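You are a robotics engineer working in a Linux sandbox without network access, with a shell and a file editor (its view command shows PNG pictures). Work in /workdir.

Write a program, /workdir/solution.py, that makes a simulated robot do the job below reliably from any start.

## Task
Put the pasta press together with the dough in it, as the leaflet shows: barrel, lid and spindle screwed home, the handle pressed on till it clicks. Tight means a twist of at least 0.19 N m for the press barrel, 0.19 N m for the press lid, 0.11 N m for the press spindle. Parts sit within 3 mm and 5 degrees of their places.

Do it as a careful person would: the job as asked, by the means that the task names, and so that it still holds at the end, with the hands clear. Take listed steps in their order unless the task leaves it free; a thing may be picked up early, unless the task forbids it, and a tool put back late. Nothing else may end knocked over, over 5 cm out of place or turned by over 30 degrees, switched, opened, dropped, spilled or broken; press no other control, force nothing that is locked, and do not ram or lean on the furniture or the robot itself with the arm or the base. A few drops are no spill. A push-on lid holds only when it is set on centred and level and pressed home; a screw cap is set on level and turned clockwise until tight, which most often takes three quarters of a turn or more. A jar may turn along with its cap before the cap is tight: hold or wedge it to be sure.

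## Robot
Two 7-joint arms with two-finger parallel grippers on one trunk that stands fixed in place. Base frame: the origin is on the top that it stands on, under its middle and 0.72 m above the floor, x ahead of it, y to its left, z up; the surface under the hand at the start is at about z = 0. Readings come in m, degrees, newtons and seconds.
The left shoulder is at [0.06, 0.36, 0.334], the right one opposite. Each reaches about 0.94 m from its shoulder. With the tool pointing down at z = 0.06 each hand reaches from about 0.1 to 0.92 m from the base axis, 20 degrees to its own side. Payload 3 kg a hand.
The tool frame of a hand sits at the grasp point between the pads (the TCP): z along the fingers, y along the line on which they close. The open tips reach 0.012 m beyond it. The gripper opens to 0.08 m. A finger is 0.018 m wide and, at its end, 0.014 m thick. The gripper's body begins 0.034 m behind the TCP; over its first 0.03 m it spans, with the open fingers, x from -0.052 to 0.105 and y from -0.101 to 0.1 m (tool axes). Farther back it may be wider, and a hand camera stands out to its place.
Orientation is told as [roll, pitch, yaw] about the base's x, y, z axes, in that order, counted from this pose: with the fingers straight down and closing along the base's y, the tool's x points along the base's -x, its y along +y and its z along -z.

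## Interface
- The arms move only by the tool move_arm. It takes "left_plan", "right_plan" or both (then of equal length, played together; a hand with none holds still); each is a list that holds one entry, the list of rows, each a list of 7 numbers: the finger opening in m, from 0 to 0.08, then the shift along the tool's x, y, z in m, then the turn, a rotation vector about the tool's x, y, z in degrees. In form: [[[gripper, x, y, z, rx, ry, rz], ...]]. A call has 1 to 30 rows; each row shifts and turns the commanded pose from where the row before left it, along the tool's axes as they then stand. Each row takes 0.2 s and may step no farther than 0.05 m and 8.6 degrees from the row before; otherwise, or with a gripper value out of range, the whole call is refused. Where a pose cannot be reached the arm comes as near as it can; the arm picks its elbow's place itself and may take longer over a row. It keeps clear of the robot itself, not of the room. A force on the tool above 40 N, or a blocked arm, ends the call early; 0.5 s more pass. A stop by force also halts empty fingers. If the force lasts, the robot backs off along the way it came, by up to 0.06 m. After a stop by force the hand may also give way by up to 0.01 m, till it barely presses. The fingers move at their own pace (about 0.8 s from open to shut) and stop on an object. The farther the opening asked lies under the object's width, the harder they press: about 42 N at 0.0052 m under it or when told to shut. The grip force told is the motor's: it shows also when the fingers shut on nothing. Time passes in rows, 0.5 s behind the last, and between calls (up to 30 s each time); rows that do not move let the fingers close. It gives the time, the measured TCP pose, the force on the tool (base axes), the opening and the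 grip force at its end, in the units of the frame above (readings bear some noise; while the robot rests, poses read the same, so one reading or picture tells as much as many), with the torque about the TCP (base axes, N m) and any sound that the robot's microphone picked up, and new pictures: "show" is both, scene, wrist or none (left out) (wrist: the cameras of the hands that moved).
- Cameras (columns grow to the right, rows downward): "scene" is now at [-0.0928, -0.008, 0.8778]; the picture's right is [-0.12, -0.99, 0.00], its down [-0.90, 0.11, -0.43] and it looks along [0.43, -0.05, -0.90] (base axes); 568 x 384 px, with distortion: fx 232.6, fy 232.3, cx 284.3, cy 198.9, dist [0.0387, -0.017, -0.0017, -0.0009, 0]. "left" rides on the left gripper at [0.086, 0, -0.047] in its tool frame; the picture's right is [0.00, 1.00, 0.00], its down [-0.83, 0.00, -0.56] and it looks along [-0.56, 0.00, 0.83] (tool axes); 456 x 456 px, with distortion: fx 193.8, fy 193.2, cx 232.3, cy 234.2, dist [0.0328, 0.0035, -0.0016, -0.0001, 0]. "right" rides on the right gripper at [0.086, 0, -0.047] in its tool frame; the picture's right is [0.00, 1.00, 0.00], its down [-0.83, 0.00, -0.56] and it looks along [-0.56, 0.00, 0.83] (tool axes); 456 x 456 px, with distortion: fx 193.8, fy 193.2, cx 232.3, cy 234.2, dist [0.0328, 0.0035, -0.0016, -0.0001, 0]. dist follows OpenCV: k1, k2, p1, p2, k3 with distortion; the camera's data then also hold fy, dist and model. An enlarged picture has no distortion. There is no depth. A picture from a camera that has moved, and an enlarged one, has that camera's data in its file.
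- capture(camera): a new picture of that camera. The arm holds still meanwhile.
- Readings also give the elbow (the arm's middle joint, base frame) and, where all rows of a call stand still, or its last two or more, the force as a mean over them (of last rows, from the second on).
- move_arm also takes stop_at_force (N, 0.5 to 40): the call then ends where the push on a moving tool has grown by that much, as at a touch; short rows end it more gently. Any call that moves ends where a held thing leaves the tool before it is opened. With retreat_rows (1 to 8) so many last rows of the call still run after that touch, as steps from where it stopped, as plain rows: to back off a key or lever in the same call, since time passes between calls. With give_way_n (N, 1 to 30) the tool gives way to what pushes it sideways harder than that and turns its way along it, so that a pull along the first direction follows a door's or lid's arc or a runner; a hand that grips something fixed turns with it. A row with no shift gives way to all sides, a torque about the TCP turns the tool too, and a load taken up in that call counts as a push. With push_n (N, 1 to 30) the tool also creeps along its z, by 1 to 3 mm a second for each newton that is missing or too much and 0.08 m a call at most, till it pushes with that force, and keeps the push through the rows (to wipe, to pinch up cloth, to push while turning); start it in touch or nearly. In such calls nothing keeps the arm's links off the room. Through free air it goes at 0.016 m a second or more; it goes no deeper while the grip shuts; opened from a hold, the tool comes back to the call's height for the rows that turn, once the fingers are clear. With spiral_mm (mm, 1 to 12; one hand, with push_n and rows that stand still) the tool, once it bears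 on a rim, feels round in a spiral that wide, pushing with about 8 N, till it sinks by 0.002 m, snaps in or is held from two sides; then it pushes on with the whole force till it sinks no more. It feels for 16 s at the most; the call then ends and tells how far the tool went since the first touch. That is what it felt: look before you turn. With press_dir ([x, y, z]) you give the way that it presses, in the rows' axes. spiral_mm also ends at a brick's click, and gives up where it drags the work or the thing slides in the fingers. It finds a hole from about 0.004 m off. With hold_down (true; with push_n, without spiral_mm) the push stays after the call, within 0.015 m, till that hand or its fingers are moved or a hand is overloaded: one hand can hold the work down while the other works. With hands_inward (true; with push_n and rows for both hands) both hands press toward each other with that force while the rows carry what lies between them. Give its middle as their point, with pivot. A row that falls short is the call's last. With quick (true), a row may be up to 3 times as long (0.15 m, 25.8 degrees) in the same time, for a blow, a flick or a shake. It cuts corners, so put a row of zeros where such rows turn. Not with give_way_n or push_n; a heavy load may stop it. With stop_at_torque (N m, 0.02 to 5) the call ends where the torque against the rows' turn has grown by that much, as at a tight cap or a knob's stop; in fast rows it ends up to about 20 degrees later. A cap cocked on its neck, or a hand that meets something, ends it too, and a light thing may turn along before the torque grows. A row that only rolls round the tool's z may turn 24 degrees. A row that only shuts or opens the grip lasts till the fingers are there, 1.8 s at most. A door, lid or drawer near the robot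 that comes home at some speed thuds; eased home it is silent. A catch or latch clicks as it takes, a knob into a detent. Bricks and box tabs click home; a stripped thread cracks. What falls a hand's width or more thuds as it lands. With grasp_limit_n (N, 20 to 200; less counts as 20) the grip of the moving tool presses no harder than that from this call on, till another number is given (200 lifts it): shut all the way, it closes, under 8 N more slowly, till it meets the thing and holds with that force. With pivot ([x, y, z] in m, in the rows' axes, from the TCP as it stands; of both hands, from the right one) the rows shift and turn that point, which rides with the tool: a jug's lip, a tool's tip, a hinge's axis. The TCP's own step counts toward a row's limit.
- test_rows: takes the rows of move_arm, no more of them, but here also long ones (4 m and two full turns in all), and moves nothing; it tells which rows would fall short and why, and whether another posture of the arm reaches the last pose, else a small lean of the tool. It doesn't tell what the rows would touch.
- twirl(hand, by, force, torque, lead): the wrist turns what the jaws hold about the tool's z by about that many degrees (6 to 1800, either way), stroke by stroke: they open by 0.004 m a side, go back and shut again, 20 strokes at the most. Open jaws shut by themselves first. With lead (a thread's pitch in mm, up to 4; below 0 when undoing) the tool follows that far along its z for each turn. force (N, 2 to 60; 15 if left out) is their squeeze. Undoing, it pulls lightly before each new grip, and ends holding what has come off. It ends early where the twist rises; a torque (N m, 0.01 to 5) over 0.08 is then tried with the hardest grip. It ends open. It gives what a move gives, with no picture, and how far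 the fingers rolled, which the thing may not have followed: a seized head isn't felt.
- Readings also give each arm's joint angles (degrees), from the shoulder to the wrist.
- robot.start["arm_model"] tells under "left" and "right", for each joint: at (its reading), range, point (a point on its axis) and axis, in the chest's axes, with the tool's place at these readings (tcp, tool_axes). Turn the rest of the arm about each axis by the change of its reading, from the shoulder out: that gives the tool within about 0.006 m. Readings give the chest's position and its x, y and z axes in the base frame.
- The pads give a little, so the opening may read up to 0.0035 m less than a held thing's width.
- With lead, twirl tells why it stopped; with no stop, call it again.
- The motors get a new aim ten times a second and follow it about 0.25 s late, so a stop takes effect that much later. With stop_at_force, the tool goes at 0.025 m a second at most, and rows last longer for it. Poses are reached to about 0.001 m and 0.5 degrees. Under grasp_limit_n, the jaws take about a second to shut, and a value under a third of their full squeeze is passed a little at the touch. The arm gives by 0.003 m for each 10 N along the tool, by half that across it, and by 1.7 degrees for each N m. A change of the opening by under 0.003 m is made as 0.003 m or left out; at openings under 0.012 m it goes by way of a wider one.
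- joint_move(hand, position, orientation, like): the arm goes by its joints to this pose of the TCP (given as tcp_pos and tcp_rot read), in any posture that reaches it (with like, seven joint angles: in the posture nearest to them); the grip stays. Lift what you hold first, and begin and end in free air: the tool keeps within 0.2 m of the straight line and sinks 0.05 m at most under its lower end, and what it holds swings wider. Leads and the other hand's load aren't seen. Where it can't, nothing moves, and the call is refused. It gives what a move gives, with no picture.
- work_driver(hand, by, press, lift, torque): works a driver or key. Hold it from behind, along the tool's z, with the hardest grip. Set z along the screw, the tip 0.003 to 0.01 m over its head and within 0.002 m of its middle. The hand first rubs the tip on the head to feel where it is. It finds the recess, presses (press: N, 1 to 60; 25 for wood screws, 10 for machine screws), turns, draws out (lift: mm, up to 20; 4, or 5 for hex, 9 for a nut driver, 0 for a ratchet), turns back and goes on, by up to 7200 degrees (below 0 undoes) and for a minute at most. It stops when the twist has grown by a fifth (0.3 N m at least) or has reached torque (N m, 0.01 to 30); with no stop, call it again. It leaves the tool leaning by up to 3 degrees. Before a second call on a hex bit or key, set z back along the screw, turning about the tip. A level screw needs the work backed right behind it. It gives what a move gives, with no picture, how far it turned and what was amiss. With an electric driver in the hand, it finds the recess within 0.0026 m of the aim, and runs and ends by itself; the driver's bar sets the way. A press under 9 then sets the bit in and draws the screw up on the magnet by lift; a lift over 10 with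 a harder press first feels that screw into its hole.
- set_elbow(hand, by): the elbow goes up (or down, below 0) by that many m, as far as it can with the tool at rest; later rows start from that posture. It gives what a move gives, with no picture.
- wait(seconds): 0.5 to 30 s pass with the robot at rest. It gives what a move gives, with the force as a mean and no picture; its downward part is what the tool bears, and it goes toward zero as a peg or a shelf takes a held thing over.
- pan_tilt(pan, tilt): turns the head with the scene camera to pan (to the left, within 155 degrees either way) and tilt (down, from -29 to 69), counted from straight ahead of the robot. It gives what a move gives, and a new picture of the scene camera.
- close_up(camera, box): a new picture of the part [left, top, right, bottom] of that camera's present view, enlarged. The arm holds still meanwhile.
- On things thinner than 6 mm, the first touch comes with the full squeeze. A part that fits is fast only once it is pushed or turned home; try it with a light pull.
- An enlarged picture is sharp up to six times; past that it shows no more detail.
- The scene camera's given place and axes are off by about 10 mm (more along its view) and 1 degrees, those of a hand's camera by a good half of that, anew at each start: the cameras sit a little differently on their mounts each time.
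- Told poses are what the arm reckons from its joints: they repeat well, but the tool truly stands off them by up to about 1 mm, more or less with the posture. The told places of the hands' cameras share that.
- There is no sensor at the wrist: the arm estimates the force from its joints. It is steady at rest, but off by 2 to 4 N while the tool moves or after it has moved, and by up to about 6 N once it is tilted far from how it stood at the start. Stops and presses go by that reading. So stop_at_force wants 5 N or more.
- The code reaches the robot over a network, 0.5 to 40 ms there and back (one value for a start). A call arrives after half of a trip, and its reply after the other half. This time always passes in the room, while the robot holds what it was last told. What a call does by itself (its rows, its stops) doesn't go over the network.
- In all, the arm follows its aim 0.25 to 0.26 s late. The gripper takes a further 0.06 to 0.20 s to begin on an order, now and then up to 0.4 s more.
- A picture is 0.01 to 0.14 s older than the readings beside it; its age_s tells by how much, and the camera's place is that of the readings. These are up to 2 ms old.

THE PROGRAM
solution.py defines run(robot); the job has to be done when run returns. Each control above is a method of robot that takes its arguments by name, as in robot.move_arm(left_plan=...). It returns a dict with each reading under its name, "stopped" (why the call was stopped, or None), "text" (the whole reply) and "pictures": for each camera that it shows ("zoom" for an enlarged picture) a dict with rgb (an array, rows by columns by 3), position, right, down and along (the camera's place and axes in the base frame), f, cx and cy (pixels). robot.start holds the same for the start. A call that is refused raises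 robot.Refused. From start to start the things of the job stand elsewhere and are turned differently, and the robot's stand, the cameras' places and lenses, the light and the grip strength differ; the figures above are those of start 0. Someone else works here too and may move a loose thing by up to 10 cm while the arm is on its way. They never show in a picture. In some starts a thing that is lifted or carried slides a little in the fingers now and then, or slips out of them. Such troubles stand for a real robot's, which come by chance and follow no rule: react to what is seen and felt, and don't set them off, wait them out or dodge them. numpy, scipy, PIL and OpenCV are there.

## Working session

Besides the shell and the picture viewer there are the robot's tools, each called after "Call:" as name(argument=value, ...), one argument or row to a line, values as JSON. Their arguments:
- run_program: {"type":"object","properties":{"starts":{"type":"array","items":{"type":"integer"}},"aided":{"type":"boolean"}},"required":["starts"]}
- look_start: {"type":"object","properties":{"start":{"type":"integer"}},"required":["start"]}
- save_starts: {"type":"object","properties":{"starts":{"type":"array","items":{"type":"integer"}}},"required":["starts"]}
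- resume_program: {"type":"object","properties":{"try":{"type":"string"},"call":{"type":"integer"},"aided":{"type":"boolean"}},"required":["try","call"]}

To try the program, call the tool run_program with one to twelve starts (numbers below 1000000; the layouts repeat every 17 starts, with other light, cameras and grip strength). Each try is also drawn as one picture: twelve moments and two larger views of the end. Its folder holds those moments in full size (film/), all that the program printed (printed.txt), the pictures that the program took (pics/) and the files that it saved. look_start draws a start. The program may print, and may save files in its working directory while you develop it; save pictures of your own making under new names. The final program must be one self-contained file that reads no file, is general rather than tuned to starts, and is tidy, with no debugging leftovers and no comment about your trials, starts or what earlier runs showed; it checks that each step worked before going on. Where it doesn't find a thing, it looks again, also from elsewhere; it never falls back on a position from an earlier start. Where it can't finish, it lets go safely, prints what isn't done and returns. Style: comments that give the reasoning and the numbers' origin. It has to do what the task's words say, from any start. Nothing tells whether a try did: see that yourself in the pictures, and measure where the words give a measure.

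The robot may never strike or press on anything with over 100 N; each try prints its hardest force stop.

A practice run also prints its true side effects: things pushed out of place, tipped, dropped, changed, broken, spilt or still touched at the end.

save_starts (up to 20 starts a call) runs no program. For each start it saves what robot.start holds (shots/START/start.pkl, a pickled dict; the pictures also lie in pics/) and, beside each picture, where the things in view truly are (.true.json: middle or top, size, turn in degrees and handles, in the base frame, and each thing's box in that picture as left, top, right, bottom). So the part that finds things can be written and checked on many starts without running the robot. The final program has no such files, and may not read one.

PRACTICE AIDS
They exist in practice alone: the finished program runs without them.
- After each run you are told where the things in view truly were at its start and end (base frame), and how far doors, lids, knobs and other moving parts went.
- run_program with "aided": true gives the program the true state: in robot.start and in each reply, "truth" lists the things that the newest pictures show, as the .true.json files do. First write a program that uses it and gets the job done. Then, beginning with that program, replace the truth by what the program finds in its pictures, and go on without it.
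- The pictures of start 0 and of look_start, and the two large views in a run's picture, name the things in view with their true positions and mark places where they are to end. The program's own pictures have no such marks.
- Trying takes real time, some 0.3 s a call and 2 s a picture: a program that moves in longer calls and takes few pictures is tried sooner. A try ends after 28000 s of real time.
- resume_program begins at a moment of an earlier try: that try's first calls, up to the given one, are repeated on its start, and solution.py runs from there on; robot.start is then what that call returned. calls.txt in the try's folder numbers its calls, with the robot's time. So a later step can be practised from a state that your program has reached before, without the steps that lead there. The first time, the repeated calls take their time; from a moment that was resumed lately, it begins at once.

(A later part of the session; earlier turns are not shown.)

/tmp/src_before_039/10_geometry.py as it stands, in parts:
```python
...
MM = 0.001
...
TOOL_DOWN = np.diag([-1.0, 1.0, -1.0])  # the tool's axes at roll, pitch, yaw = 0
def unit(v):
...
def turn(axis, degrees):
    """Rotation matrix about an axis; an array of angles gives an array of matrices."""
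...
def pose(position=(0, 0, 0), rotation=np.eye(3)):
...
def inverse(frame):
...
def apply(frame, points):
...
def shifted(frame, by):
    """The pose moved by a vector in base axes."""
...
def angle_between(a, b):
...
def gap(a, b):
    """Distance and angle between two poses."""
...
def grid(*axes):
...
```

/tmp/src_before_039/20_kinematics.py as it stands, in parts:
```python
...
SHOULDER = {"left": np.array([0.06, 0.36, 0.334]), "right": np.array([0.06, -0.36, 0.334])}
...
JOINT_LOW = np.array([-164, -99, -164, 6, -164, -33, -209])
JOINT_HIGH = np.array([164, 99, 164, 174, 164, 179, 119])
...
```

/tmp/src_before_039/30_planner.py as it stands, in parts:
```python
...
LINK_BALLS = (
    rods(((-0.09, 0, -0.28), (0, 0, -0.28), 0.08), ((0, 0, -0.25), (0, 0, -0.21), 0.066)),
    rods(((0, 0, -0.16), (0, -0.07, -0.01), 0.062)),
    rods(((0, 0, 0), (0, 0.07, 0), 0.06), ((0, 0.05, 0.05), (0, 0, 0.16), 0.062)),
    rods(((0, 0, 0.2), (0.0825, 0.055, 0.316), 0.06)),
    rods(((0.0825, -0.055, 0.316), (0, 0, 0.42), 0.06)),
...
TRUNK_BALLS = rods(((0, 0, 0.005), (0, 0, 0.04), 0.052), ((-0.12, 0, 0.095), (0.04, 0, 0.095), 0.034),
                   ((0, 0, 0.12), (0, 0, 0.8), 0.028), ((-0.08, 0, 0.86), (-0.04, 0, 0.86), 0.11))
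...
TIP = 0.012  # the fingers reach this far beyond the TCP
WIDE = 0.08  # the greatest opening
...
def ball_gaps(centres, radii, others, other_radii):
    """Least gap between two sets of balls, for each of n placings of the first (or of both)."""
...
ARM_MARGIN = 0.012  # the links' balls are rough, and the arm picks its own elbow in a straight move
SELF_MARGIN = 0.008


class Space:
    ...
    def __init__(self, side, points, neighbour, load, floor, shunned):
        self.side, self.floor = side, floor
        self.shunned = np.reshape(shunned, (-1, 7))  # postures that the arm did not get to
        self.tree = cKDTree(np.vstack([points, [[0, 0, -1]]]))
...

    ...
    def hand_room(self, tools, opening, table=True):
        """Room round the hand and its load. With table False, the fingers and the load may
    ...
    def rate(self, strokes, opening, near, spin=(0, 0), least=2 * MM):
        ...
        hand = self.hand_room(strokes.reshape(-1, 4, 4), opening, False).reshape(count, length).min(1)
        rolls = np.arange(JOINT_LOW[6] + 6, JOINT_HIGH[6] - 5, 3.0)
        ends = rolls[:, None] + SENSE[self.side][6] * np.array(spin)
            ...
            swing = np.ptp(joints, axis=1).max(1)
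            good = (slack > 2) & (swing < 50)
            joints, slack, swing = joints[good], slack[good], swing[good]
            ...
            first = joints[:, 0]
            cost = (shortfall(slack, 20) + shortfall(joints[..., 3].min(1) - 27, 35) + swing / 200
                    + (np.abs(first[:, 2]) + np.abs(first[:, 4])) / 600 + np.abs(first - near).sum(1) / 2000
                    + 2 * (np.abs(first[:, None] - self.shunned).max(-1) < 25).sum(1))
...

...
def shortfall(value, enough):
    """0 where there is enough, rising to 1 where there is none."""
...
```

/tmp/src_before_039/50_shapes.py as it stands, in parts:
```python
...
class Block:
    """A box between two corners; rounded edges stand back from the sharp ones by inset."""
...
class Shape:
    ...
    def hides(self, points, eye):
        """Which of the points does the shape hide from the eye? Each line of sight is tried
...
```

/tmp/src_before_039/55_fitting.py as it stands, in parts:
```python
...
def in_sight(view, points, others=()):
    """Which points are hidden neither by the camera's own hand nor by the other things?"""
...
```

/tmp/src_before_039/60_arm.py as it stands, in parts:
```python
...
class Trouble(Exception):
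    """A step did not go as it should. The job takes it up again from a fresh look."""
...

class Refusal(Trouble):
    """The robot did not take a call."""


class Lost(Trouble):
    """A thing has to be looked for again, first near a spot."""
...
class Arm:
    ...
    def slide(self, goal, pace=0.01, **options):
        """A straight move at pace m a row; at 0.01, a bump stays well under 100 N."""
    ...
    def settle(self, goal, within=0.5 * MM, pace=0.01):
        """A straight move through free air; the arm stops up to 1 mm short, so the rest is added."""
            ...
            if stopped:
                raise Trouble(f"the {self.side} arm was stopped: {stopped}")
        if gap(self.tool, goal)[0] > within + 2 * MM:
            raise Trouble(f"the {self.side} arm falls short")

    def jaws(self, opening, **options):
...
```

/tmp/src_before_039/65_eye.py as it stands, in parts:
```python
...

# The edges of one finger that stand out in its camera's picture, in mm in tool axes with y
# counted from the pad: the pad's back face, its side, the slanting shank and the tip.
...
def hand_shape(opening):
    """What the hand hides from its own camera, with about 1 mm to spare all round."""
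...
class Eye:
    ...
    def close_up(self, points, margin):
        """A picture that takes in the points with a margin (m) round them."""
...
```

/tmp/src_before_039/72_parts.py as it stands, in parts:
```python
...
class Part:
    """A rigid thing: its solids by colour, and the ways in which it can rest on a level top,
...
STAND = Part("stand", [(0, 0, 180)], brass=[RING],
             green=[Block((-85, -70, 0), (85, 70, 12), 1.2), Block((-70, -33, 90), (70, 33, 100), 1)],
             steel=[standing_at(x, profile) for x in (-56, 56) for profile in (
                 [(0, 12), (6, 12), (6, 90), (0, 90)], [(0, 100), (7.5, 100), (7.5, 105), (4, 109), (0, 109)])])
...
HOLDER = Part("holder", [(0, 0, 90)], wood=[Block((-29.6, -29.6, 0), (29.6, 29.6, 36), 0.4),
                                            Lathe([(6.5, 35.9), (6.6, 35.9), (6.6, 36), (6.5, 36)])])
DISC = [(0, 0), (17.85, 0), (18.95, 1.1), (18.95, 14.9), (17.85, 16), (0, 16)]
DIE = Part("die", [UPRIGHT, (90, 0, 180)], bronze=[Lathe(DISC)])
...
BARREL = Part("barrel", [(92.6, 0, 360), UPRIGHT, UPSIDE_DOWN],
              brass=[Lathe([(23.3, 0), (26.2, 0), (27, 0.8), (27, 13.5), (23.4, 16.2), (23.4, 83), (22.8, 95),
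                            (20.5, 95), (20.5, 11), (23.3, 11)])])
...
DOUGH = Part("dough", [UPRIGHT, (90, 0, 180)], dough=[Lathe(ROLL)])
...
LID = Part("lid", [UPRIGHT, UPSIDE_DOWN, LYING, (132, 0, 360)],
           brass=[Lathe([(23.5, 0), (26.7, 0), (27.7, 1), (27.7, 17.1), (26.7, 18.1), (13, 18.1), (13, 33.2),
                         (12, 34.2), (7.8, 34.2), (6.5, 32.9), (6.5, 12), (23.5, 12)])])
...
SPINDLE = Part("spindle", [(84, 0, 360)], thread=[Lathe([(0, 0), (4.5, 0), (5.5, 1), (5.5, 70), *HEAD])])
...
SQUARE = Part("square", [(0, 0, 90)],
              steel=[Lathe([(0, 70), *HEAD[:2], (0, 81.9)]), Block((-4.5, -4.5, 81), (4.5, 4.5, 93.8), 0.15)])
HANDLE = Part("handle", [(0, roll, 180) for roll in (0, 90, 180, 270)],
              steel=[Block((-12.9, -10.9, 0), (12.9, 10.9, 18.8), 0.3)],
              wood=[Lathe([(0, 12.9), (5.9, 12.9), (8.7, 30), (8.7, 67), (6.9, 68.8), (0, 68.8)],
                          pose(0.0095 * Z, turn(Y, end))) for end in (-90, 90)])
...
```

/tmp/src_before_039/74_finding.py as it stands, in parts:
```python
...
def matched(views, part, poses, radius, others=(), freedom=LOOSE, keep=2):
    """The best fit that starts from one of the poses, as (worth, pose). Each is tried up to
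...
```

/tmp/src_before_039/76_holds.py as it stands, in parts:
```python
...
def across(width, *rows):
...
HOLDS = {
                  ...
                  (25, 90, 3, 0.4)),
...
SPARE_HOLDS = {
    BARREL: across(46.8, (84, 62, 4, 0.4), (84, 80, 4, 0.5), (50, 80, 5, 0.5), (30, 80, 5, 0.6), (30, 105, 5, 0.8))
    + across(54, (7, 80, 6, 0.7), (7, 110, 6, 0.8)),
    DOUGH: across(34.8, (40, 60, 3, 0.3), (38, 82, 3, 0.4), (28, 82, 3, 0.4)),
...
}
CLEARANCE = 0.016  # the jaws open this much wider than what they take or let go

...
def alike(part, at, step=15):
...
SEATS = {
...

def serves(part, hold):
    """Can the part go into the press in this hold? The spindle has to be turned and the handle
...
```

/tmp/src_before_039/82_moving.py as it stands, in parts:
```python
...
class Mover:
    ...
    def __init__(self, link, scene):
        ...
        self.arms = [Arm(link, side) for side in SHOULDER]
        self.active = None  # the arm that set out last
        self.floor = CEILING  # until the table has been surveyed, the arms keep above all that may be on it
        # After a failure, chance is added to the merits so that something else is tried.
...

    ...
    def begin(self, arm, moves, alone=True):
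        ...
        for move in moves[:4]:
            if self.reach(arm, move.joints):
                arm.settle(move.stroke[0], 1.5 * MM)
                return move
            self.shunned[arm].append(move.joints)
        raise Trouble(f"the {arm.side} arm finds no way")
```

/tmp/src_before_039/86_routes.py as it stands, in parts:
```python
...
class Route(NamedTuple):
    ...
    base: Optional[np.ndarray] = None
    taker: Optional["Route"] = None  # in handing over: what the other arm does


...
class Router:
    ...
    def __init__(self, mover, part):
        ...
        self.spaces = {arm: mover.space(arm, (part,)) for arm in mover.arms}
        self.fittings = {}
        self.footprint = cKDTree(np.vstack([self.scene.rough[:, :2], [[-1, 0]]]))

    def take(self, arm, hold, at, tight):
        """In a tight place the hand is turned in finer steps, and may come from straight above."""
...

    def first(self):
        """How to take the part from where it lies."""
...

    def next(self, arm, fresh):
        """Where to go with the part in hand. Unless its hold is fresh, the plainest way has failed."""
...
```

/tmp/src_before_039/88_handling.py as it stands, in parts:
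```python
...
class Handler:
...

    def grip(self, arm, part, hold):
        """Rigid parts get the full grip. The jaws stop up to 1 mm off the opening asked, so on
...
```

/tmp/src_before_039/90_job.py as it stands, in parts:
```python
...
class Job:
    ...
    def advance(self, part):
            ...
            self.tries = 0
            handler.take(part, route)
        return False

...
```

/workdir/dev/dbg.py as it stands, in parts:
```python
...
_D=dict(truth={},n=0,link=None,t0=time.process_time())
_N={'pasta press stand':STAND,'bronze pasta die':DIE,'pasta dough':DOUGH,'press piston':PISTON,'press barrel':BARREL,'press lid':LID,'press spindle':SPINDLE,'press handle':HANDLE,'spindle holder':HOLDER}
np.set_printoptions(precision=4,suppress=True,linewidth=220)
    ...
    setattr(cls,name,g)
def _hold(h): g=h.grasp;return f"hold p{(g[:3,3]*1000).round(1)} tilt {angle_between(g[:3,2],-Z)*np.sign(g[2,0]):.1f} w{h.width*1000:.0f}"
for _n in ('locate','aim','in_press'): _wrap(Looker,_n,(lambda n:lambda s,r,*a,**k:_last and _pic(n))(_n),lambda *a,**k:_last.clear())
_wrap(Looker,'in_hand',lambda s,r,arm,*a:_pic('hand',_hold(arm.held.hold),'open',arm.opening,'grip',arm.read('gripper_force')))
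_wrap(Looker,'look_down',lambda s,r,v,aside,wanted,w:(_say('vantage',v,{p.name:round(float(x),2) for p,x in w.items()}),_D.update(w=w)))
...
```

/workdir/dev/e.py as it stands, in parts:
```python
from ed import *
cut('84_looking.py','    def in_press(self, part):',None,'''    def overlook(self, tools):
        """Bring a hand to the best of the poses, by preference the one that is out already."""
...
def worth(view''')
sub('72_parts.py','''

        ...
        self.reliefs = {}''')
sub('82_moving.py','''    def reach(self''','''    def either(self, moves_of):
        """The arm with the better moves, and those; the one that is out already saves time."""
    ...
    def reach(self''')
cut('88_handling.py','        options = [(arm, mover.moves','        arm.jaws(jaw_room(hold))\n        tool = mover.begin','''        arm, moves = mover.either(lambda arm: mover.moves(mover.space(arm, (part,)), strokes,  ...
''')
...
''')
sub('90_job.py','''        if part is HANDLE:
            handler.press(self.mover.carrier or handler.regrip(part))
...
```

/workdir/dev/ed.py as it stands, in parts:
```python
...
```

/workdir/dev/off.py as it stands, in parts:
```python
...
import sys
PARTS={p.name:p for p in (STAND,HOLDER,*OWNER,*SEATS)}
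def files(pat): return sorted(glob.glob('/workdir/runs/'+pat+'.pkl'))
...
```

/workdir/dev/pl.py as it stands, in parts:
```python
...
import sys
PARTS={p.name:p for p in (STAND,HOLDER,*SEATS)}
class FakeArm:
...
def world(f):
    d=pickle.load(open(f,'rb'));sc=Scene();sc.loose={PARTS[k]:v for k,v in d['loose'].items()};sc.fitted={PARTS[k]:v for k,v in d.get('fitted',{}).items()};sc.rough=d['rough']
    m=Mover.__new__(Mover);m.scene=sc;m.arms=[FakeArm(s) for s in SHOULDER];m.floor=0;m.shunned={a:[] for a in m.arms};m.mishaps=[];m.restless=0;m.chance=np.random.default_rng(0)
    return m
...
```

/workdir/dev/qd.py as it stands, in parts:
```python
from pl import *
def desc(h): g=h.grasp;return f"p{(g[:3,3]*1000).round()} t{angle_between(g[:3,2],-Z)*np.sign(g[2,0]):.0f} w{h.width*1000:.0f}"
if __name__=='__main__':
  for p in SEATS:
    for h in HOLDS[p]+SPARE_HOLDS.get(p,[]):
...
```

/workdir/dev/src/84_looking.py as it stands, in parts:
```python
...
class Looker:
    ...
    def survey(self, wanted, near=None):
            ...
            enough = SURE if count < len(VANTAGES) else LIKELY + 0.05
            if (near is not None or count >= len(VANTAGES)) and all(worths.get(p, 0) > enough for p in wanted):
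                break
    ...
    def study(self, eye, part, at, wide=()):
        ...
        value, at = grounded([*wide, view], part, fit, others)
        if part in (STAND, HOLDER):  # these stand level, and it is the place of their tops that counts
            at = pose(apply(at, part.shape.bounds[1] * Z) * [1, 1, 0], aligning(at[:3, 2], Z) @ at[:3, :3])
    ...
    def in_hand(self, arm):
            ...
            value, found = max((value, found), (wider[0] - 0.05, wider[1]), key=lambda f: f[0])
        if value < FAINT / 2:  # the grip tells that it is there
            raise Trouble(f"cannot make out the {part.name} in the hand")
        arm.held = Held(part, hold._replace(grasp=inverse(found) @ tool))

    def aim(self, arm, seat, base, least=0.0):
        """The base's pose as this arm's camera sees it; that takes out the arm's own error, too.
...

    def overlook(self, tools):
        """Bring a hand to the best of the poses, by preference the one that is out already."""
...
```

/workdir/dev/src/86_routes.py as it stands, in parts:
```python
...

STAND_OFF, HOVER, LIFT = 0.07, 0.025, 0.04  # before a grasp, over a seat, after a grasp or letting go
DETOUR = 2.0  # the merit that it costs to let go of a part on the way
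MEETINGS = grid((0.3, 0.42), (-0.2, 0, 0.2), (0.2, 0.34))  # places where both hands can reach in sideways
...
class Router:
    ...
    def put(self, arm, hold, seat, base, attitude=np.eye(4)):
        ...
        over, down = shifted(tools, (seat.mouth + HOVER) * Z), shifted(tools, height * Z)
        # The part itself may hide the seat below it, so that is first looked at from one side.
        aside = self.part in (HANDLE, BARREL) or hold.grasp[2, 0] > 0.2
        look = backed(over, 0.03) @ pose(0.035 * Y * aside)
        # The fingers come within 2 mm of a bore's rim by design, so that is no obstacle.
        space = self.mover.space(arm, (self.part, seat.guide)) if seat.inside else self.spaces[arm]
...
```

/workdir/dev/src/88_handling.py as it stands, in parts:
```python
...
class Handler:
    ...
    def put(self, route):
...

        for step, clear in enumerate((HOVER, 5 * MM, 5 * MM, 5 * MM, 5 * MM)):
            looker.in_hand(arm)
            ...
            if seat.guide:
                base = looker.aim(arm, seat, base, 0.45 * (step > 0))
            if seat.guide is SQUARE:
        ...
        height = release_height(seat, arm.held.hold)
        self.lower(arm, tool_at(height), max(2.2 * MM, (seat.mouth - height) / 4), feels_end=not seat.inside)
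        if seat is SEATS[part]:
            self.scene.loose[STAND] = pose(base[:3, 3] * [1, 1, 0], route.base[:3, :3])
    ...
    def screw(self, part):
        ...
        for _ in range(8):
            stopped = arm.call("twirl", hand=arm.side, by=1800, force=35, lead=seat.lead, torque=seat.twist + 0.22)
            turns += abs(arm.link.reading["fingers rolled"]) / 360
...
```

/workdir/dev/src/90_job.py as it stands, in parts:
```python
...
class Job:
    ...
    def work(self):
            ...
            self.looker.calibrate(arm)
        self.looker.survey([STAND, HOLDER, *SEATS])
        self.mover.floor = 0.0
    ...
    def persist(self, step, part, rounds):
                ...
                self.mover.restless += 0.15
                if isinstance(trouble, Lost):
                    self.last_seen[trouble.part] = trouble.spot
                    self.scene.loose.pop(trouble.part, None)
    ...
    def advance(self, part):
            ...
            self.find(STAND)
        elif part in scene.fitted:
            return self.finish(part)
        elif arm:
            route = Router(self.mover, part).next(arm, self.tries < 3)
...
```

```bash
cd /workdir/dev; W=170 ./seg 36 7 150 220 12; W=170 ./seg 36 1 570 582 4; W=170 ./seg 36 8 585 611 8;W=170 ./seg 36 3 125 153 8
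```

```text
[152] REFUSED joint_move [-19. 12. 39. 155. -46. 12. -74.] it found no way there; nothing moved
[157] d004_hand_die w 0.74 at [0.4002 0.1459 0.0515] tilt 0.1 yaw -150 err [ 0.2 -0.1 -0.5] true 1/141 hold p[-1.8 0.1 16.6] tilt -24.8 w38 open 0.0374 grip 31.2
[160] d005_hand_die w 0.69 at [0.3903 0.1406 0.0247] tilt 0.1 yaw -150 err [ 0.3 0.6 -0.3] true 0/141 hold p[-1.6 0.1 16.6] tilt -24.9 w38 open 0.0374 grip 30.8
[163] d006_hand_die w 0.57 at [0.3869 0.139 0.0062] tilt 11.8 yaw -150 err [-3.5 -2.8 0.1] true 17/140 hold p[-7.6 -0. 13.7] tilt -36.8 w38 open 0.0374 grip 30.5
[167] d007_hand_die w 0.05 at [0.3858 0.1377 0.0251] tilt 19.1 yaw -150 err [-6. -2.9 19.7] true 18/138 hold p[-7.6 -0. 13.7] tilt -36.8 w38 open 0.0374 grip 30.7
[167] >>> die: cannot make out the die in the hand
[170] NEXT die merit -5.11 left hold p[-7.6 -0. 13.7] tilt -36.8 w38 q [ -26. 78. 86. 125. -32. 6. -188.] seat None HANDOVER hold p[ 0. 0. 17.5] tilt 0.0 w38
[181] d008_hand_die w 0.74 at [ 0.4266 -0.2065 0.3466] tilt 117.0 yaw -132 err [ 0.6 -0. 0. ] true 117/-20 hold p[-5.2 0.2 14. ] tilt -54.2 w38 open 0.0374 grip 30.6
[185] >>> die: the die has slid in the fingers
[185] NEXT die merit -5.54 left hold p[-5.2 0.2 14. ] tilt -54.2 w38 q [ -22. 84. 74. 121. -45. 8. -194.] seat None HANDOVER hold p[ 0. 0. 17.5] tilt 0.0 w38
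[198] d009_hand_die w 0.72 at [ 0.4216 -0.2066 0.2033] tilt 112.7 yaw -136 err [-0.4 -0.5 0.2] true 113/-13 hold p[-5.1 0.2 14. ] tilt -54.3 w38 open 0.0374 grip 30.9
[214] grip die asked 0.0539 open 0.0539 N 0.0
[571] grip piston asked 0.0 open 0.0144 N 44.5
[572] d045_hand_piston w 0.79 at [ 0.1017 -0.0093 0.0403] tilt 0.4 yaw 30 err [-0.3 -0.2 0.3] true 0/5 hold p[ 4.8 -0. 28.6] tilt 45.2 w16 open 0.0144 grip 43.7
[572] NEXT piston merit -0.15 right hold p[ 4.8 -0. 28.6] tilt 45.2 w16 q [ 48. 33. 3. 81. -0. 112. 1.] seat 0.195 [0.4127 0.0159] 
[576] d046_hand_piston w 0.80 at [0.3999 0.0546 0.2417] tilt 0.3 yaw 50 err [-0.1 -0.5 -0.3] true 1/22 hold p[ 5. -0.1 28.4] tilt 45.2 w16 open 0.0144 grip 43.4
[598] d062_locate_lid w 0.73 at [ 0.2618 -0.3067 -0.0004] tilt 0.2 yaw -0 err [ 0.8 -0.8 -0.3] true 0/-29
[605] d063_locate_lid w 0.77 at [ 0.2618 -0.3066 -0.0001] tilt 0.2 yaw -0 err [ 0.8 -0.7 -0. ] true 0/-29
[607] {saf: 10} z 0.0252 F [0.4, 0.2, 1.3] Tz 0.08 w 0.0717 grip 0.0  touch
[608] {saf: 10} z 0.0248 F [0.8, 2.5, 4.3] Tz 0.03 w 0.0717 grip 0.0  touch
[610] >>> lid: the fingers met something on the way to the lid
[139] d001_locate_die w 0.74 at [ 0.2703 -0.2094 -0.0006] tilt 0.3 yaw 0 err [ 0.3 1.6 -0.6] true 0/174
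[142] d002_locate_die w 0.77 at [ 0.27 -0.2093 -0.0007] tilt 0.2 yaw 0 err [-0. 1.7 -0.7] true 0/174
[144] {saf: 10} z 0.0299 F [1.7, -2.3, 1.6] Tz -0.14 w 0.054 grip 0.0  touch
[145] {saf: 10} z 0.0289 F [1.0, -1.9, 1.5] Tz -0.02 w 0.054 grip 0.1  touch
[147] {saf: 10} z 0.028 F [-0.5, -0.6, 0.6] Tz -0.12 w 0.054 grip 0.0  touch
[148] {saf: 10} z 0.0282 F [0.3, 1.2, 2.8] Tz 0.02 w 0.054 grip 0.0  touch
[149] {saf: 10} z 0.029 F [-0.4, -0.4, 0.8] Tz -0.14 w 0.054 grip 0.0  touch
[150] {saf: 10} z 0.0286 F [-1.1, -1.1, 0.2] Tz -0.15 w 0.054 grip 0.1  touch
```

```bash
cd /workdir/dev; grep -A3 d046_hand ../runs/036_start1/log.txt | cut -c1-150; W=170 ./seg 36 10 690 727 8; python3 m.py 36 1 47 '../036_start10/d06[0-9]_in_press*.jpg' '../036_start10/d05[5-9]_aim*.jpg' 2>&1 | tail -1; ls ../runs/036_start10 | grep -E "in_press.*jpg"
```

```text
[576 c155]   d046_hand_piston w 0.80 at [0.3999 0.0546 0.2417] tilt 0.3 yaw 50 err [-0.1 -0.5 -0.3] true 1/22 hold p[ 5.  -0.1 28.4] tilt 45.2 w16 ope
[576 c155]   d047_aim_barrel w 0.66 at [0.4126 0.0137 0.1002] tilt 0.0 yaw 5 err [-0.4 -0.3 -0.3] true 0/-59
[580 c155]   d048_hand_piston w 0.79 at [0.4122 0.0135 0.22  ] tilt 0.4 yaw 50 err [ 0.2 -0.6 -0. ] true 1/22 hold p[ 5.  -0.1 28.4] tilt 45.2 w16 ope
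[580 c155]   d049_aim_barrel w 0.30 at [0.4125 0.0133 0.1003] tilt 0.0 yaw 5 err [-0.5 -0.7 -0.2] true 0/-59
[692] d050_locate_dough w 0.79 at [ 0.1421 -0.0639 -0.0003] tilt 0.5 yaw -0 err [ 0.9 -0.9 -0.3] true 0/-74
[700] {} z 0.0441 F [-4.3, -2.2, -0.5] Tz -0.24 w 0.0324 grip 1.5  the held thing left the tool
[700] grip dough asked 0.0324 open 0.0324 N 1.5
[702] d051_hand_dough w 0.79 at [ 0.1417 -0.0629 0.0396] tilt 0.4 yaw 150 err [ 0.5 0.2 -0.4] true 0/-74 hold p[-1.4 0.1 44.3] tilt -24.8 w35 open 0.0324 grip 1.2
[702] NEXT dough merit -0.14 left hold p[-1.4 0.1 44.3] tilt -24.8 w35 q [ 43. 14. 1. 104. 14. 82. -149.] seat 0.195 [ 0.4073 -0.0498] 
[705] d052_hand_dough w 0.71 at [ 0.4203 -0.0515 0.247 ] tilt 0.3 yaw 172 err [1.3 0.6 0. ] true 0/-52 hold p[-1.2 0.2 44.4] tilt -24.9 w35 open 0.0324 grip 1.4
[705] d053_aim_barrel w 0.27 at [ 0.4084 -0.0559 0.1001] tilt 0.0 yaw 172 err [ 4.4 3.1 -0.4] true 0/57
[709] d054_hand_dough w 0.75 at [ 0.408 -0.0557 0.2206] tilt 0.3 yaw 172 err [ 0.9 0.2 -0.4] true 1/-52 hold p[-1.3 0.2 44.4] tilt -24.9 w35 open 0.0324 grip 1.7
d012_in_press_die.jpg
d048_in_press_barrel.jpg
d058_in_press_dough.jpg
d059_in_press_dough.jpg
d060_in_press_dough.jpg
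d061_in_press_dough.jpg
d071_in_press_piston.jpg
d083_in_press_lid.jpg
```

```bash
cd /workdir/dev; cat > /tmp/p1.py <<'E'
from ed import *
# --- postures
sub('30_planner.py',"good = (slack > 2) & (swing < 50)","good = (slack > JOINT_MARGIN) & (swing < 50)")
sub('30_planner.py',"SELF_MARGIN = 0.008\n","SELF_MARGIN = 0.008\nJOINT_MARGIN = 8  # degrees; nearer to the end of a joint's range, the robot refuses moves or falls short\n")
sub('30_planner.py',"""            cost = (shortfall(slack, 20) + shortfall(joints[..., 3].min(1) - 27, 35) + swing / 200
""","""            cost = (shortfall(slack, 20) + 3 * shortfall(slack - JOINT_MARGIN, 6) + shortfall(joints[..., 3].min(1) - 27, 35)
                    + swing / 200
""")
sub('30_planner.py',"rolls = np.arange(JOINT_LOW[6] + 6, JOINT_HIGH[6] - 5, 3.0)","rolls = np.arange(JOINT_LOW[6] + JOINT_MARGIN + 1, JOINT_HIGH[6] - JOINT_MARGIN, 3.0)")
sub('30_planner.py',"# postures that the arm did not get to","# postures that have led to trouble")
sub('82_moving.py',"""        self.active = None  # the arm that set out last
""","""        self.active, self.posture = None, None  # the arm that set out last, and where to
""")
sub('82_moving.py',"""            if self.reach(arm, move.joints):
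                arm.settle(move.stroke[0], 1.5 * MM)
                return move
            self.shunned[arm].append(move.joints)
        raise Trouble(f"the {arm.side} arm finds no way")""","""            self.posture = move.joints
            if self.reach(arm, move.joints):
                arm.settle(move.stroke[0], 1.5 * MM)
                return move
            self.shun()
        raise Trouble(f"the {arm.side} arm finds no way")

    def shun(self):
        if self.posture is not None:
            self.shunned[self.active].append(self.posture)
        self.posture = None""")
sub('60_arm.py','''class Refusal(Trouble):''','''class Hindered(Trouble):
    """An arm did not get where it was sent."""


class Refusal(Trouble):''')
sub('60_arm.py','raise Trouble(f"the {self.side} arm was stopped','raise Hindered(f"the {self.side} arm was stopped',2)
sub('60_arm.py','raise Trouble(f"the {self.side} arm falls short','raise Hindered(f"the {self.side} arm falls short')
sub('90_job.py',"""                if isinstance(trouble, Lost):
""","""                if isinstance(trouble, Hindered):
                    self.mover.shun()
                if isinstance(trouble, Lost):
""")
# --- board
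sub('72_parts.py','DISC = [','BOARD = Part("board", [(0, 0, 90)], wood=[Block((-37.5, -37.5, 0), (37.5, 37.5, 10), 0.4)])  # too low for the relief\nDISC = [')
sub('90_job.py',"[STAND, HOLDER, *SEATS]","[STAND, HOLDER, *SEATS, BOARD]")
sub('84_looking.py',"all(worths.get(p, 0) > enough for p in wanted):","all(\n                    worths.get(p, 0) > enough for p in wanted if p is not BOARD):")
sub('84_looking.py',"if part in (STAND, HOLDER):  #","if part in (STAND, HOLDER, BOARD):  #")
sub('dbg.py',"'spindle holder':HOLDER}","'spindle holder':HOLDER,'dough board':BOARD}")
sub('./pl.py',"(STAND,HOLDER,*SEATS)","(STAND,HOLDER,BOARD,*SEATS)")
sub('./off.py',"(STAND,HOLDER,*OWNER,*SEATS)","(STAND,HOLDER,BOARD,*OWNER,*SEATS)")
sub('90_job.py',"""        elif part in scene.fitted:
            return self.finish(part)
""","""        elif HOLDER in self.last_seen:  # it can be done without, so one search has to do
            self.looker.survey([HOLDER], self.last_seen.pop(HOLDER))
        elif part in scene.fitted:
            return self.finish(part)
""")
# --- in hand, aim
sub('84_looking.py',"""        if value < FAINT / 2:  # the grip tells that it is there
""","""        # The grip tells that it is there, so a faint fit will do, and any that bears out what was known.
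        if value < FAINT / 2 and (gap(at, found)[0] > 3 * MM or gap(at, found)[1] > 4):
""")
cut('84_looking.py',"    def aim(self","    def overlook",'''    def aim(self, arm, seat, base, again):
        """The base's pose as this arm's camera sees it; that takes out the arm's own error, too.
        Looking again from nearer, the guide may be hidden or edge-on; then it stays as it is."""
        scene, guide, eye = self.scene, seat.guide, self.eyes[arm]
        owner = OWNER.get(guide, guide)
        lift = pose(scene.fitted.get(owner, 0) * Z)
        at, others = pose(base[:3, 3] * [1, 1, 0], base[:3, :3]) @ lift, scene.shapes(owner, DIE)
        whole = eye.view(eye.lens)
        edges = apply(at, guide.shape.edges(apply(inverse(at), whole.eye), 2 * MM)[0])
        if again and (in_sight(whole, edges, others).mean() < 0.45 or not steep(whole.eye - base[:3, 3] - seat.mouth * Z)):
            return base
        view = eye.close_up(edges, 0.01 if again else 0.016)
        starts = [at @ pose(rotation=turn(Z, a)) for a in (range(0, 90, 6) if guide is SQUARE else [0])]
        fit = matched([view], guide, starts, 0.005, others, ON_AXIS, 4)
        if fit[0] < SURE and not again:  # screwing can walk the stand by a centimetre
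            aside = pose(0.009 * turn(Z, np.arange(0, 360, 60)) @ X)
            fit = max([fit] + [matched([view], guide, a @ starts, 0.006, others, ON_AXIS) for a in aside], key=lambda f: f[0])
        if fit[0] > (LIKELY if again else FAINT):
            return fit[1] @ inverse(lift)
        if again:
            return base
        raise Lost(HOLDER if guide is HOLDER else STAND, base[:3, 3], f"the {guide.name} is not where it was")

''')
sub('88_handling.py',"base = looker.aim(arm, seat, base, 0.45 * (step > 0))","base = looker.aim(arm, seat, base, again=step > 0)")
sub('88_handling.py',"for step, clear in enumerate((HOVER, 5 * MM, 5 * MM, 5 * MM, 5 * MM)):","for step, clear in enumerate([HOVER] + [5 * MM] * (4 if seat.guide else 0)):")
sub('88_handling.py',"""        self.lower(arm, tool_at(height), max(2.2 * MM, (seat.mouth - height) / 4), feels_end=not seat.inside)
""","""        slack = max(2.2 * MM, (seat.mouth - height) / 4) if seat.guide else HOVER / 2
        self.lower(arm, tool_at(height), slack, feels_end=not seat.inside)
""")
sub('88_handling.py',"force=35, lead=seat.lead, torque=seat.twist + 0.22","force=25, lead=seat.lead, torque=seat.twist + 0.18")
# --- lookout
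sub('76_holds.py',"def serves(part, hold):",'''def steep(sight):
    """Does a camera look down on a rim enough (20 degrees) to tell its distance?"""
    return unit(sight)[2] > 0.34


def lookout(part, hold, seat):
    """The nearest pose, from that over the seat, at which the hand's camera sees the seat's guide
    past the fingers and the part. A hand that lies low has to nod for that."""
    over = shifted(hold.grasp, (seat.mouth + HOVER) * Z)
    top = seat.guide.shape.bounds[1, 2]
    rim = seat.guide.cloud[seat.guide.cloud[:, 2] > top - 0.013] + (seat.mouth - top) * Z
    hand, nod, tried = hand_shape(hold.width), np.sign(-over[2, 0]), []
    tries = grid((0, 20, 40), (0, 0.035, 0.06), (0.03, 0.06, 0, -0.03), (0, 0.03, 0.06))
    for pitch, aside, back, up in tries[np.argsort(tries[:, 0] / 500 + np.linalg.norm(tries[:, 1:] - [0, 0.03, 0], axis=1))]:
        tool = shifted(over @ pose((0, aside, -back), turn(Y, nod * pitch)), up * Z)
        if apply(tool @ inverse(hold.grasp), part.cloud)[:, 2].min() < seat.mouth + HOVER - 2 * MM:
            continue
        points = apply(inverse(tool), rim)
        seen = ((unit(points - CAMERA) @ CAMERA_AXIS > 0.68) & ~hand.hides(points, CAMERA)
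                & ~part.shape.hides(apply(hold.grasp, points), apply(hold.grasp, CAMERA)))
        tried.append((seen.mean() * (1 if steep(apply(tool, CAMERA) - seat.mouth * Z) else 0.3), tool))
        if tried[-1][0] > 0.85:
            break
    return inverse(over) @ max(tried, key=lambda t: t[0])[1]


def serves(part, hold):''')
sub('76_holds.py',"CLEARANCE = 0.016","STAND_OFF, HOVER, LIFT = 0.07, 0.025, 0.04  # before a grasp, over a seat, after a grasp or letting go\nCLEARANCE = 0.016")
sub('86_routes.py',"STAND_OFF, HOVER, LIFT = 0.07, 0.025, 0.04  # before a grasp, over a seat, after a grasp or letting go\n","")
sub('65_eye.py',"# The edges of one finger","# Where a camera is told to sit, in tool axes; it sees 47 degrees (a cosine of 0.68) round its axis.\nCAMERA, CAMERA_AXIS = np.array([[0.086, 0, -0.047], [-0.56, 0, 0.83]])\n# The edges of one finger")
cut('86_routes.py',"        # The part itself may hide the seat below it","        # The fingers come within","        look = over @ lookout(self.part, hold, seat) if seat.guide else backed(over, 0.03)\n")
# --- holds
sub('76_holds.py',"""    BARREL: across(46.8, (84, 62, 4, 0.4), (84, 80, 4, 0.5), (50, 80, 5, 0.5), (30, 80, 5, 0.6), (30, 105, 5, 0.8))
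    + across(54, (7, 80, 6, 0.7), (7, 110, 6, 0.8)),""","""    BARREL: across(46.8, (82, 20, 1, 0.4), (84, 62, 4, 0.4), (84, 80, 4, 0.5), (50, 80, 2, 0.5), (30, 80, 2, 0.6),
                   (30, 105, 3, 0.8)) + across(54, (7, 80, 4, 0.7), (7, 110, 4, 0.8), (8, 158, 2, 0.6)),""")
E
PYTHONPATH=. python3 /tmp/p1.py; ./build.sh dbg.py; cat > q.py <<'E'
from qd import *
def share(part,hold,seat,tool):
    cloud=seat.guide.cloud;top=seat.guide.shape.bounds[1,2];pts=cloud[cloud[:,2]>top-.013]+(seat.mouth-top)*Z
    pts=apply(inverse(tool),pts);eye=apply(tool,CAMERA)
    hid=hand_shape(hold.width).hides(pts,CAMERA)|part.shape.hides(apply(hold.grasp,pts),apply(hold.grasp,CAMERA))|(unit(pts-CAMERA)@CAMERA_AXIS<.68)
    return 1-hid.mean(),np.degrees(np.arcsin(unit(eye-seat.mouth*Z)[2]))
for p in SEATS:
  for seat in [SEATS[p]]+[IN_HOLDER]*(p is SPINDLE):
    for h in HOLDS[p]+SPARE_HOLDS.get(p,[]):
        if release_height(seat,h) is None or h.grasp[2,2]>.05 or (seat is SEATS[p] and not serves(p,h)): continue
        over=shifted(h.grasp,(seat.mouth+HOVER)*Z);t=time.time();L=lookout(p,h,seat);t=time.time()-t;tool=over@L
        print(p.name[:3],seat.guide.name[:3],desc(h),'%.2f/%.0f'%share(p,h,seat,tool),((tool-over)[:3,3]*1000).round().astype(int),'tilt %.0f'%angle_between(tool[:3,2],-Z),'%.2fs'%t) if abs(L[2,3]+.03)>1e-4 or L[0,0]<.99 or abs(L[0,3])>1e-4 else 0
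E
timeout 500 ./py q.py; head -12 lib.py
```

```text
bar die p[ 0.  0. 82.] t0 w47 0.94/68 [ 0  0 60] tilt 0 0.00s
bar die p[ 1.  0. 81.] t35 w47 0.93/88 [34  0 49] tilt 35 0.01s
bar die p[ 1.  0. 79.] t45 w47 0.94/86 [42  0 42] tilt 45 0.01s
bar die p[ 2.  0. 77.] t55 w47 1.00/88 [0 0 0] tilt 55 0.01s
bar die p[ 4.  0. 73.] t65 w47 1.00/87 [0 0 0] tilt 65 0.01s
bar die p[-4.  0. 63.] t-78 w47 1.00/21 [-29   0   6] tilt 58 0.01s
bar die p[ 4.  0. 63.] t78 w47 0.94/74 [29  0 36] tilt 78 0.01s
bar die p[-0.  0. 83.] t-20 w47 1.00/59 [-10   0  58] tilt 20 0.00s
bar die p[ 0.  0. 83.] t20 w47 0.92/80 [21  0 56] tilt 20 0.01s
bar die p[ 4.  0. 86.] t62 w47 1.00/89 [0 0 0] tilt 62 0.01s
bar die p[-4.  0. 85.] t-80 w47 0.99/34 [-59   0  40] tilt 60 0.05s
bar die p[ 4.  0. 85.] t80 w47 0.89/75 [30  0 35] tilt 80 0.01s
bar die p[-2.  0. 50.] t-80 w47 1.00/27 [-30   0  35] tilt 60 0.03s
bar die p[ 2.  0. 50.] t80 w47 0.93/73 [ 0 60 60] tilt 80 0.10s
bar die p[-2.  0. 30.] t-80 w47 1.00/22 [ 0  0 30] tilt 60 0.04s
bar die p[ 2.  0. 30.] t80 w47 0.74/72 [ 0 60 60] tilt 80 0.23s
bar die p[-4.  0.  8.] t-80 w54 1.00/22 [-30   0  65] tilt 60 0.06s
bar die p[4. 0. 8.] t80 w54 0.60/69 [ 0 60 60] tilt 80 0.22s
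dou bar p[ 1.  0. 45.] t25 w35 0.99/78 [13  0 57] tilt 25 0.00s
dou bar p[ 2.  0. 40.] t45 w35 1.00/85 [42  0 42] tilt 45 0.00s
dou bar p[-3.  0. 38.] t-60 w35 1.00/27 [-26   0  45] tilt 60 0.00s
dou bar p[ 3.  0. 38.] t60 w35 0.90/88 [26  0 15] tilt 40 0.01s
dou bar p[-3.  0. 35.] t-75 w35 1.00/24 [-29   0  38] tilt 55 0.02s
dou bar p[ 3.  0. 35.] t75 w35 1.00/74 [58  0 16] tilt 55 0.02s
dou bar p[-3.  0. 42.] t-60 w35 1.00/28 [-26   0  45] tilt 60 0.00s
dou bar p[ 3.  0. 42.] t60 w35 0.92/88 [26  0 15] tilt 40 0.01s
dou bar p[-3.  0. 38.] t-82 w35 1.00/21 [-30   0  34] tilt 62 0.02s
dou bar p[ 3.  0. 38.] t82 w35 0.91/69 [59  0  8] tilt 62 0.03s
dou bar p[-3.  0. 28.] t-82 w35 1.00/29 [-30   0  64] tilt 62 0.04s
dou bar p[ 3.  0. 28.] t82 w35 0.97/66 [59 35  8] tilt 62 0.04s
pis bar p[ 2.  0. 28.] t25 w16 0.99/77 [13  0 57] tilt 25 0.00s
pis bar p[ 5.  0. 28.] t45 w16 1.00/84 [42  0 42] tilt 45 0.00s
lid bar p[ 2.  0. 16.] t25 w55 0.99/80 [25  0 54] tilt 25 0.00s
lid bar p[-4.  0. 15.] t-45 w55 1.00/28 [-21   0  51] tilt 45 0.00s
lid bar p[ 4.  0. 15.] t45 w55 0.88/77 [42 35 42] tilt 45 0.01s
spi hol p[ 4.  0. 78.] t52 w26 1.00/82 [47  0 37] tilt 52 0.01s
spi hol p[ 4.  0. 77.] t65 w26 0.99/89 [27  0 13] tilt 45 0.02s
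spi hol p[-4.  0. 76.] t-78 w26 1.00/27 [-29   0   6] tilt 58 0.01s
spi hol p[ 4.  0. 76.] t78 w26 0.88/83 [ 0  0 60] tilt 78 0.04s
spi hol p[-6.  0. 35.] t-90 w12 1.00/22 [-60   0  60] tilt 70 0.08s
spi hol p[ 6.  0. 35.] t90 w12 0.86/49 [60 60  0] tilt 90 0.05s
spi hol p[-4.  0. 76.] t-90 w26 0.92/26 [-60   0  30] tilt 70 0.06s
spi hol p[ 4.  0. 76.] t90 w26 0.91/86 [30  0  0] tilt 50 0.09s
spi hol p[-6.  0. 58.] t-65 w12 1.00/28 [-27   0  13] tilt 45 0.01s
spi hol p[ 6.  0. 58.] t65 w12 0.94/66 [54 60 25] tilt 65 0.05s
spi hol p[-6.  0. 55.] t-90 w12 0.96/23 [-30   0  30] tilt 70 0.05s
spi hol p[ 6.  0. 55.] t90 w12 0.97/60 [60 60  0] tilt 70 0.13s
spi hol p[-6.  0. 37.] t-70 w12 1.00/28 [-28   0  40] tilt 50 0.04s
spi hol p[ 6.  0. 37.] t70 w12 0.92/70 [28 60 10] tilt 50 0.13s
han squ p[-2.  0. 14.] t-20 w22 1.00/46 [-10   0  58] tilt 20 0.00s
import glob,os,pickle,json,time
_d=os.path.dirname(os.path.abspath(__file__))
for _f in sorted(glob.glob(_d+'/src/*.py')): exec(compile(open(_f).read(),_f,'exec'))
np.set_printoptions(precision=4,suppress=True,linewidth=200)
from PIL import Image
def tile(ims,cols,out='/tmp/a.png'):
    ims=list(ims);h=max(i.shape[0] for i in ims);w=max(i.shape[1] for i in ims)
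    M=np.zeros((h*((len(ims)+cols-1)//cols),w*cols,3),np.uint8)
    for k,i in enumerate(ims): M[h*(k//cols):h*(k//cols)+i.shape[0],w*(k%cols):w*(k%cols)+i.shape[1]]=i
    Image.fromarray(M).save(out)
```

```bash
cd /workdir/dev; cat > /tmp/p2.py <<'E'
from ed import *
sub('76_holds.py',"""    hand, nod, tried""","""    rim = np.vstack([rim, rim * [1.4, 1.4, 1]])  # an outline shows only against what is round it
    hand, nod, tried""")
sub('86_routes.py',"""    taker: Optional["Route"] = None  # in handing over: what the other arm does
""","""    taker: Optional["Route"] = None  # in handing over: what the other arm does
""")
cut('86_routes.py',"    def first(self)","    def next(self",'''    def direct(self, at):
        """How to take the part from where it lies."""
        route = self.choose(lambda onward: self.fetch(at, onward))
        if route.merit > -DETOUR * (1 + self.lying_spindle):
            return route
        return best([route, self.choose(lambda onward: self.fetch(at, onward, True))])

    def slides(self, at):
        """The ways along which the part can slide over the table, the shortest first, each as its
        shifts in steps of 1 cm. What could roll is only slid lengthwise."""
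        body, points = apply(at, self.part.cloud[::3]), self.scene.points(self.part)
        walls = cKDTree(points[points[:, 2] > body[:, 2].min() + 2 * MM, :2])
        feet = np.vstack([TRUNK_BALLS[:1], *(LINK_BALLS[0] + [*s, 0] for s in SHOULDER.values())])

        def room(shift):
            plan = (body + shift)[:, :2]
            return min(walls.query(plan)[0].min(), ball_gaps(plan, np.zeros(len(plan)), feet[:, :2], feet[:, 3]))

        rolls = self.part is not HANDLE and abs(at[2, 2]) < 0.9
        steps = np.outer((1, -1), at[:3, 2] * [1, 1, 0]) if rolls else grid((0, 1, -1), (0, 1, -1), [0])[1:]
        ways, reached, least = [np.zeros((1, 3))], {(0, 0, 0)}, min(room(0) - 2 * MM, 8 * MM)
        for way in ways:
            for shift in way[-1] + 0.01 * steps[np.argsort(np.linalg.norm(steps, axis=1), kind="stable")]:
                key = tuple(np.round(shift / MM))
                if key not in reached and len(way) < 24 and body[:, 0].min() + shift[0] > min(body[:, 0].min() - 0.01, 0.05):
                    reached.add(key)
                    ways += [np.vstack([way, shift])] * int(room(shift) > least)
        return ways[1:]

    def drag(self, at):
        """Closed fingertips, pressed on the part's top, draw it to where there is room for a grasp."""
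        body, mover, found, goals = apply(at, self.part.cloud), self.mover, Route(), [np.zeros(3)]
        leans = [np.eye(3), *(turn(turn(Z, way) @ X, lean) for lean in (20, 40) for way in range(0, 360, 45))]
        tools = pose(rotation=(np.array(leans)[:, None] @ turn(Z, np.arange(0, 360, 20)) @ TOOL_DOWN).reshape(-1, 3, 3))
        tools = backed(tools, TIP) @ np.eye(4)
        tools = shifted(tools, -lowest_finger(tools, 0)[:, None] * Z)
        spots = apply(at, self.part.shape.middle + np.outer((0, 0.055, -0.055) if self.part is HANDLE else 0, X))
        spots[:, 2] = [body[np.linalg.norm((body - spot)[:, :2], axis=1) < 0.012, 2].max() for spot in spots]
        tools = np.vstack([shifted(tools, spot) for spot in spots])
        tools = tools[self.spaces[mover.arms[0]].hand_room(tools, 0, False) > 2 * MM]
        grasps = np.vstack([np.array(alike(self.part, at, 30)) @ hold.grasp for hold in HOLDS[self.part]])
        grasps = grasps[grasps[:, 2, 2] < -0.85]
        for way in self.slides(at):
            if len(goals) > 6 or np.linalg.norm(way[-1] - np.array(goals), axis=1).min() < 0.035:
                continue
            if self.spaces[mover.arms[0]].hand_room(shifted(grasps, way[-1]), WIDE, False).max() < 0.012:
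                continue
            goals.append(way[-1])
            shifts = np.vstack([STAND_OFF * Z, way[:-1:3], way[-1], way[-1] + LIFT * Z])
            strokes = pose(shifts) @ tools[:, None]
            arm, moves = mover.either(lambda arm: mover.moves(self.spaces[arm], strokes, 0, 2 + 2 * tools[:, 2, 2] + self.risks(tools)))
            if moves and moves[0].merit - 2 * DETOUR - 1 > found.merit:
                merit = moves[0].merit - 2 * DETOUR + self.direct(shifted(at, way[-1])).merit
                found = best([found, Route(merit, arm, None, moves)])
        return found

    def first(self):
        """What to do with the part where it lies; a route without a hold is a drag."""
        at = self.scene.loose[self.part]
        route = self.direct(at)
        return route if route.merit > -DETOUR * (3.5 + self.lying_spindle) else best([route, self.drag(at)])

''')
sub('86_routes.py',"""        self.fittings = {}
""","""        self.fittings = {}
        # A spindle that lies always has to be stood up on the way.
        self.lying_spindle = part is SPINDLE and part in self.scene.loose and self.scene.loose[part][2, 2] < 0.7
""")
sub('86_routes.py',"backed(tools, TIP) @ np.eye(4)","backed(tools, TIP)")
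sub('88_handling.py',"    def grip(self",'''    def drag(self, part, route):
        """Draw the part over the table. After the touch, the hand goes 1.5 mm deeper, which the arm's
        give turns into about 5 N; the soft dough is only pressed by the same depth as in a grip."""
        arm, before = route.arm, self.scene.loose[part]
        arm.jaws(0.04)
        _, *way, _ = self.mover.begin(arm, route.moves).stroke
        at = self.looker.locate(arm, part)
        aside = apply(at, part.shape.middle) - apply(before, part.shape.middle)
        if np.linalg.norm(aside) > 0.008:
            return
        self.mover.mishaps.append(way[0])  # should the part not follow, another way is tried
        arm.jaws(0)
        self.feel(arm, shifted(way[0], aside - (DOUGH_SQUEEZE if part is DOUGH else 0.012) * Z))
        start = shifted(arm.tool, -1.5 * MM * (part is not DOUGH) * Z)
        if gap(start, way[0])[0] < 0.02:
            all(self.feel(arm, shifted(start, (tool - way[0])[:3, 3]), 4 * MM, 20) for tool in way)
            self.scene.loose[part] = shifted(at, (arm.tool - start)[:3, 3] * [1, 1, 0])
        arm.slide(shifted(arm.tool, LIFT * Z))

    def grip(self''')
sub('90_job.py',"            handler.take(part, route)\n","            (handler.take if route.hold else handler.drag)(part, route)\n")
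sub('dbg.py','def _hold(h): g=h.grasp;return','def _hold(h):\n    if h is None: return "DRAG"\n    g=h.grasp;return')
sub('./qd.py','def desc(h): g=h.grasp;return','def desc(h):\n    if h is None: return "DRAG"\n    g=h.grasp;return')
sub('./pl.py',"m.mishaps=[];","m.mishaps=[];m.active=None;")
E
PYTHONPATH=. python3 /tmp/p2.py; ./build.sh dbg.py; cat > q.py <<'E'
from qd import *
for f,p in (('036_start9/scene_fail',HANDLE),('036_start4/scene_fail',BARREL),('036_start12/scene',BARREL),('036_start6/scene',BARREL),('036_start0/scene_fail',LID)):
    m=world(f'../runs/{f}.pkl');R=Router(m,p);at=m.scene.loose[p]
    for fn in (R.direct,R.drag):
        t=time.time();r=fn(at);print(f,p.name,round(r.merit,2),desc(r.hold),r.moves and (r.arm.side,r.moves[0].joints.round(),len(r.moves),round(r.moves[0].merit,1)),round(time.time()-t),flush=True)
    if r.moves: s=r.moves[0].stroke;print('   ',s[1,:3,3],s[-2,:3,3],s[1,:3,2])
E
timeout 570 ./py q.py
```

```text
036_start9/scene_fail handle -inf DRAG () 2
036_start9/scene_fail handle -8.76 DRAG ('right', array([-50.,  30.,  63., 140., -16.,  38.,  46.]), 21, np.float64(-1.6)) 27
    [ 0.4765 -0.1903  0.0355] [ 0.4365 -0.3503  0.0355] [-0.2418  0.2418 -0.9397]
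036_start4/scene_fail barrel -inf DRAG () 17
036_start4/scene_fail barrel -8.07 DRAG ('right', array([  -6.,  -67.,  102.,  119.,   36.,   83., -170.]), 1, np.float64(-2.3)) 56
    [0.0141 0.0909 0.0685] [0.1537 0.0816 0.0685] [ 0.4545 -0.4545 -0.766 ]
036_start12/scene barrel -3.24 p[-1.  0. 79.] t-45 w47 ('left', array([ 14.,  75.,  78., 162., -70., 113.,  19.]), 1, np.float64(-3.0)) 14
036_start12/scene barrel -inf DRAG () 0
036_start6/scene barrel -5.53 p[2. 0. 5.] t135 w54 ('left', array([52., 58., 15., 69., 23., 78., 49.]), 3, np.float64(-1.9)) 50
036_start6/scene barrel -6.64 DRAG ('left', array([ 34.,  39.,  43., 112., -15.,  29., -59.]), 72, np.float64(-0.7)) 48
    [ 0.1932 -0.2768  0.0639] [ 0.3128 -0.2847  0.0639] [-0.2418 -0.2418 -0.9397]
036_start0/scene_fail lid -inf DRAG () 4
036_start0/scene_fail lid -inf DRAG () 0
```

```bash
cd /workdir/dev; cat > /tmp/p3.py <<'E'
from ed import *
sub('86_routes.py',"""        tools = backed(tools, TIP)
        tools = shifted(tools, -lowest_finger(tools, 0)[:, None] * Z)
""","""        # A leaning hand touches with the lowest edge or corner of its tips.
        corners = apply(tools, grid((-0.009, 0.009), (-0.014, 0.014), [TIP]))
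        low = corners[..., 2:] < corners[..., 2:].min(1, keepdims=True) + 2 * MM
        tools = shifted(tools, -(corners * low).sum(1) / low.sum(1))
""")
E
PYTHONPATH=. python3 /tmp/p3.py; cat > q.py <<'E'
from qd import *
ims=[]
for f,p in (('036_start0/scene_fail',LID),('036_start12/scene',BARREL)):
    m=world(f'../runs/{f}.pkl');R=Router(m,p);at=m.scene.loose[p]
    print(at[:3,3],at[2,2],len(R.slides(at)),apply(at,p.cloud)[:,2].min());ims.append(plan_pic(m,at[:2,3],.2,450))
tile(ims,2)
E
timeout 570 ./py q.py
```

```text
[ 0.2351 -0.3513  0.0375] -0.5034919338734146 0 0.005322944473131835
[0.1109 0.2401 0.0274] -0.04487721000077856 12 -5.6893197551949326e-05
```

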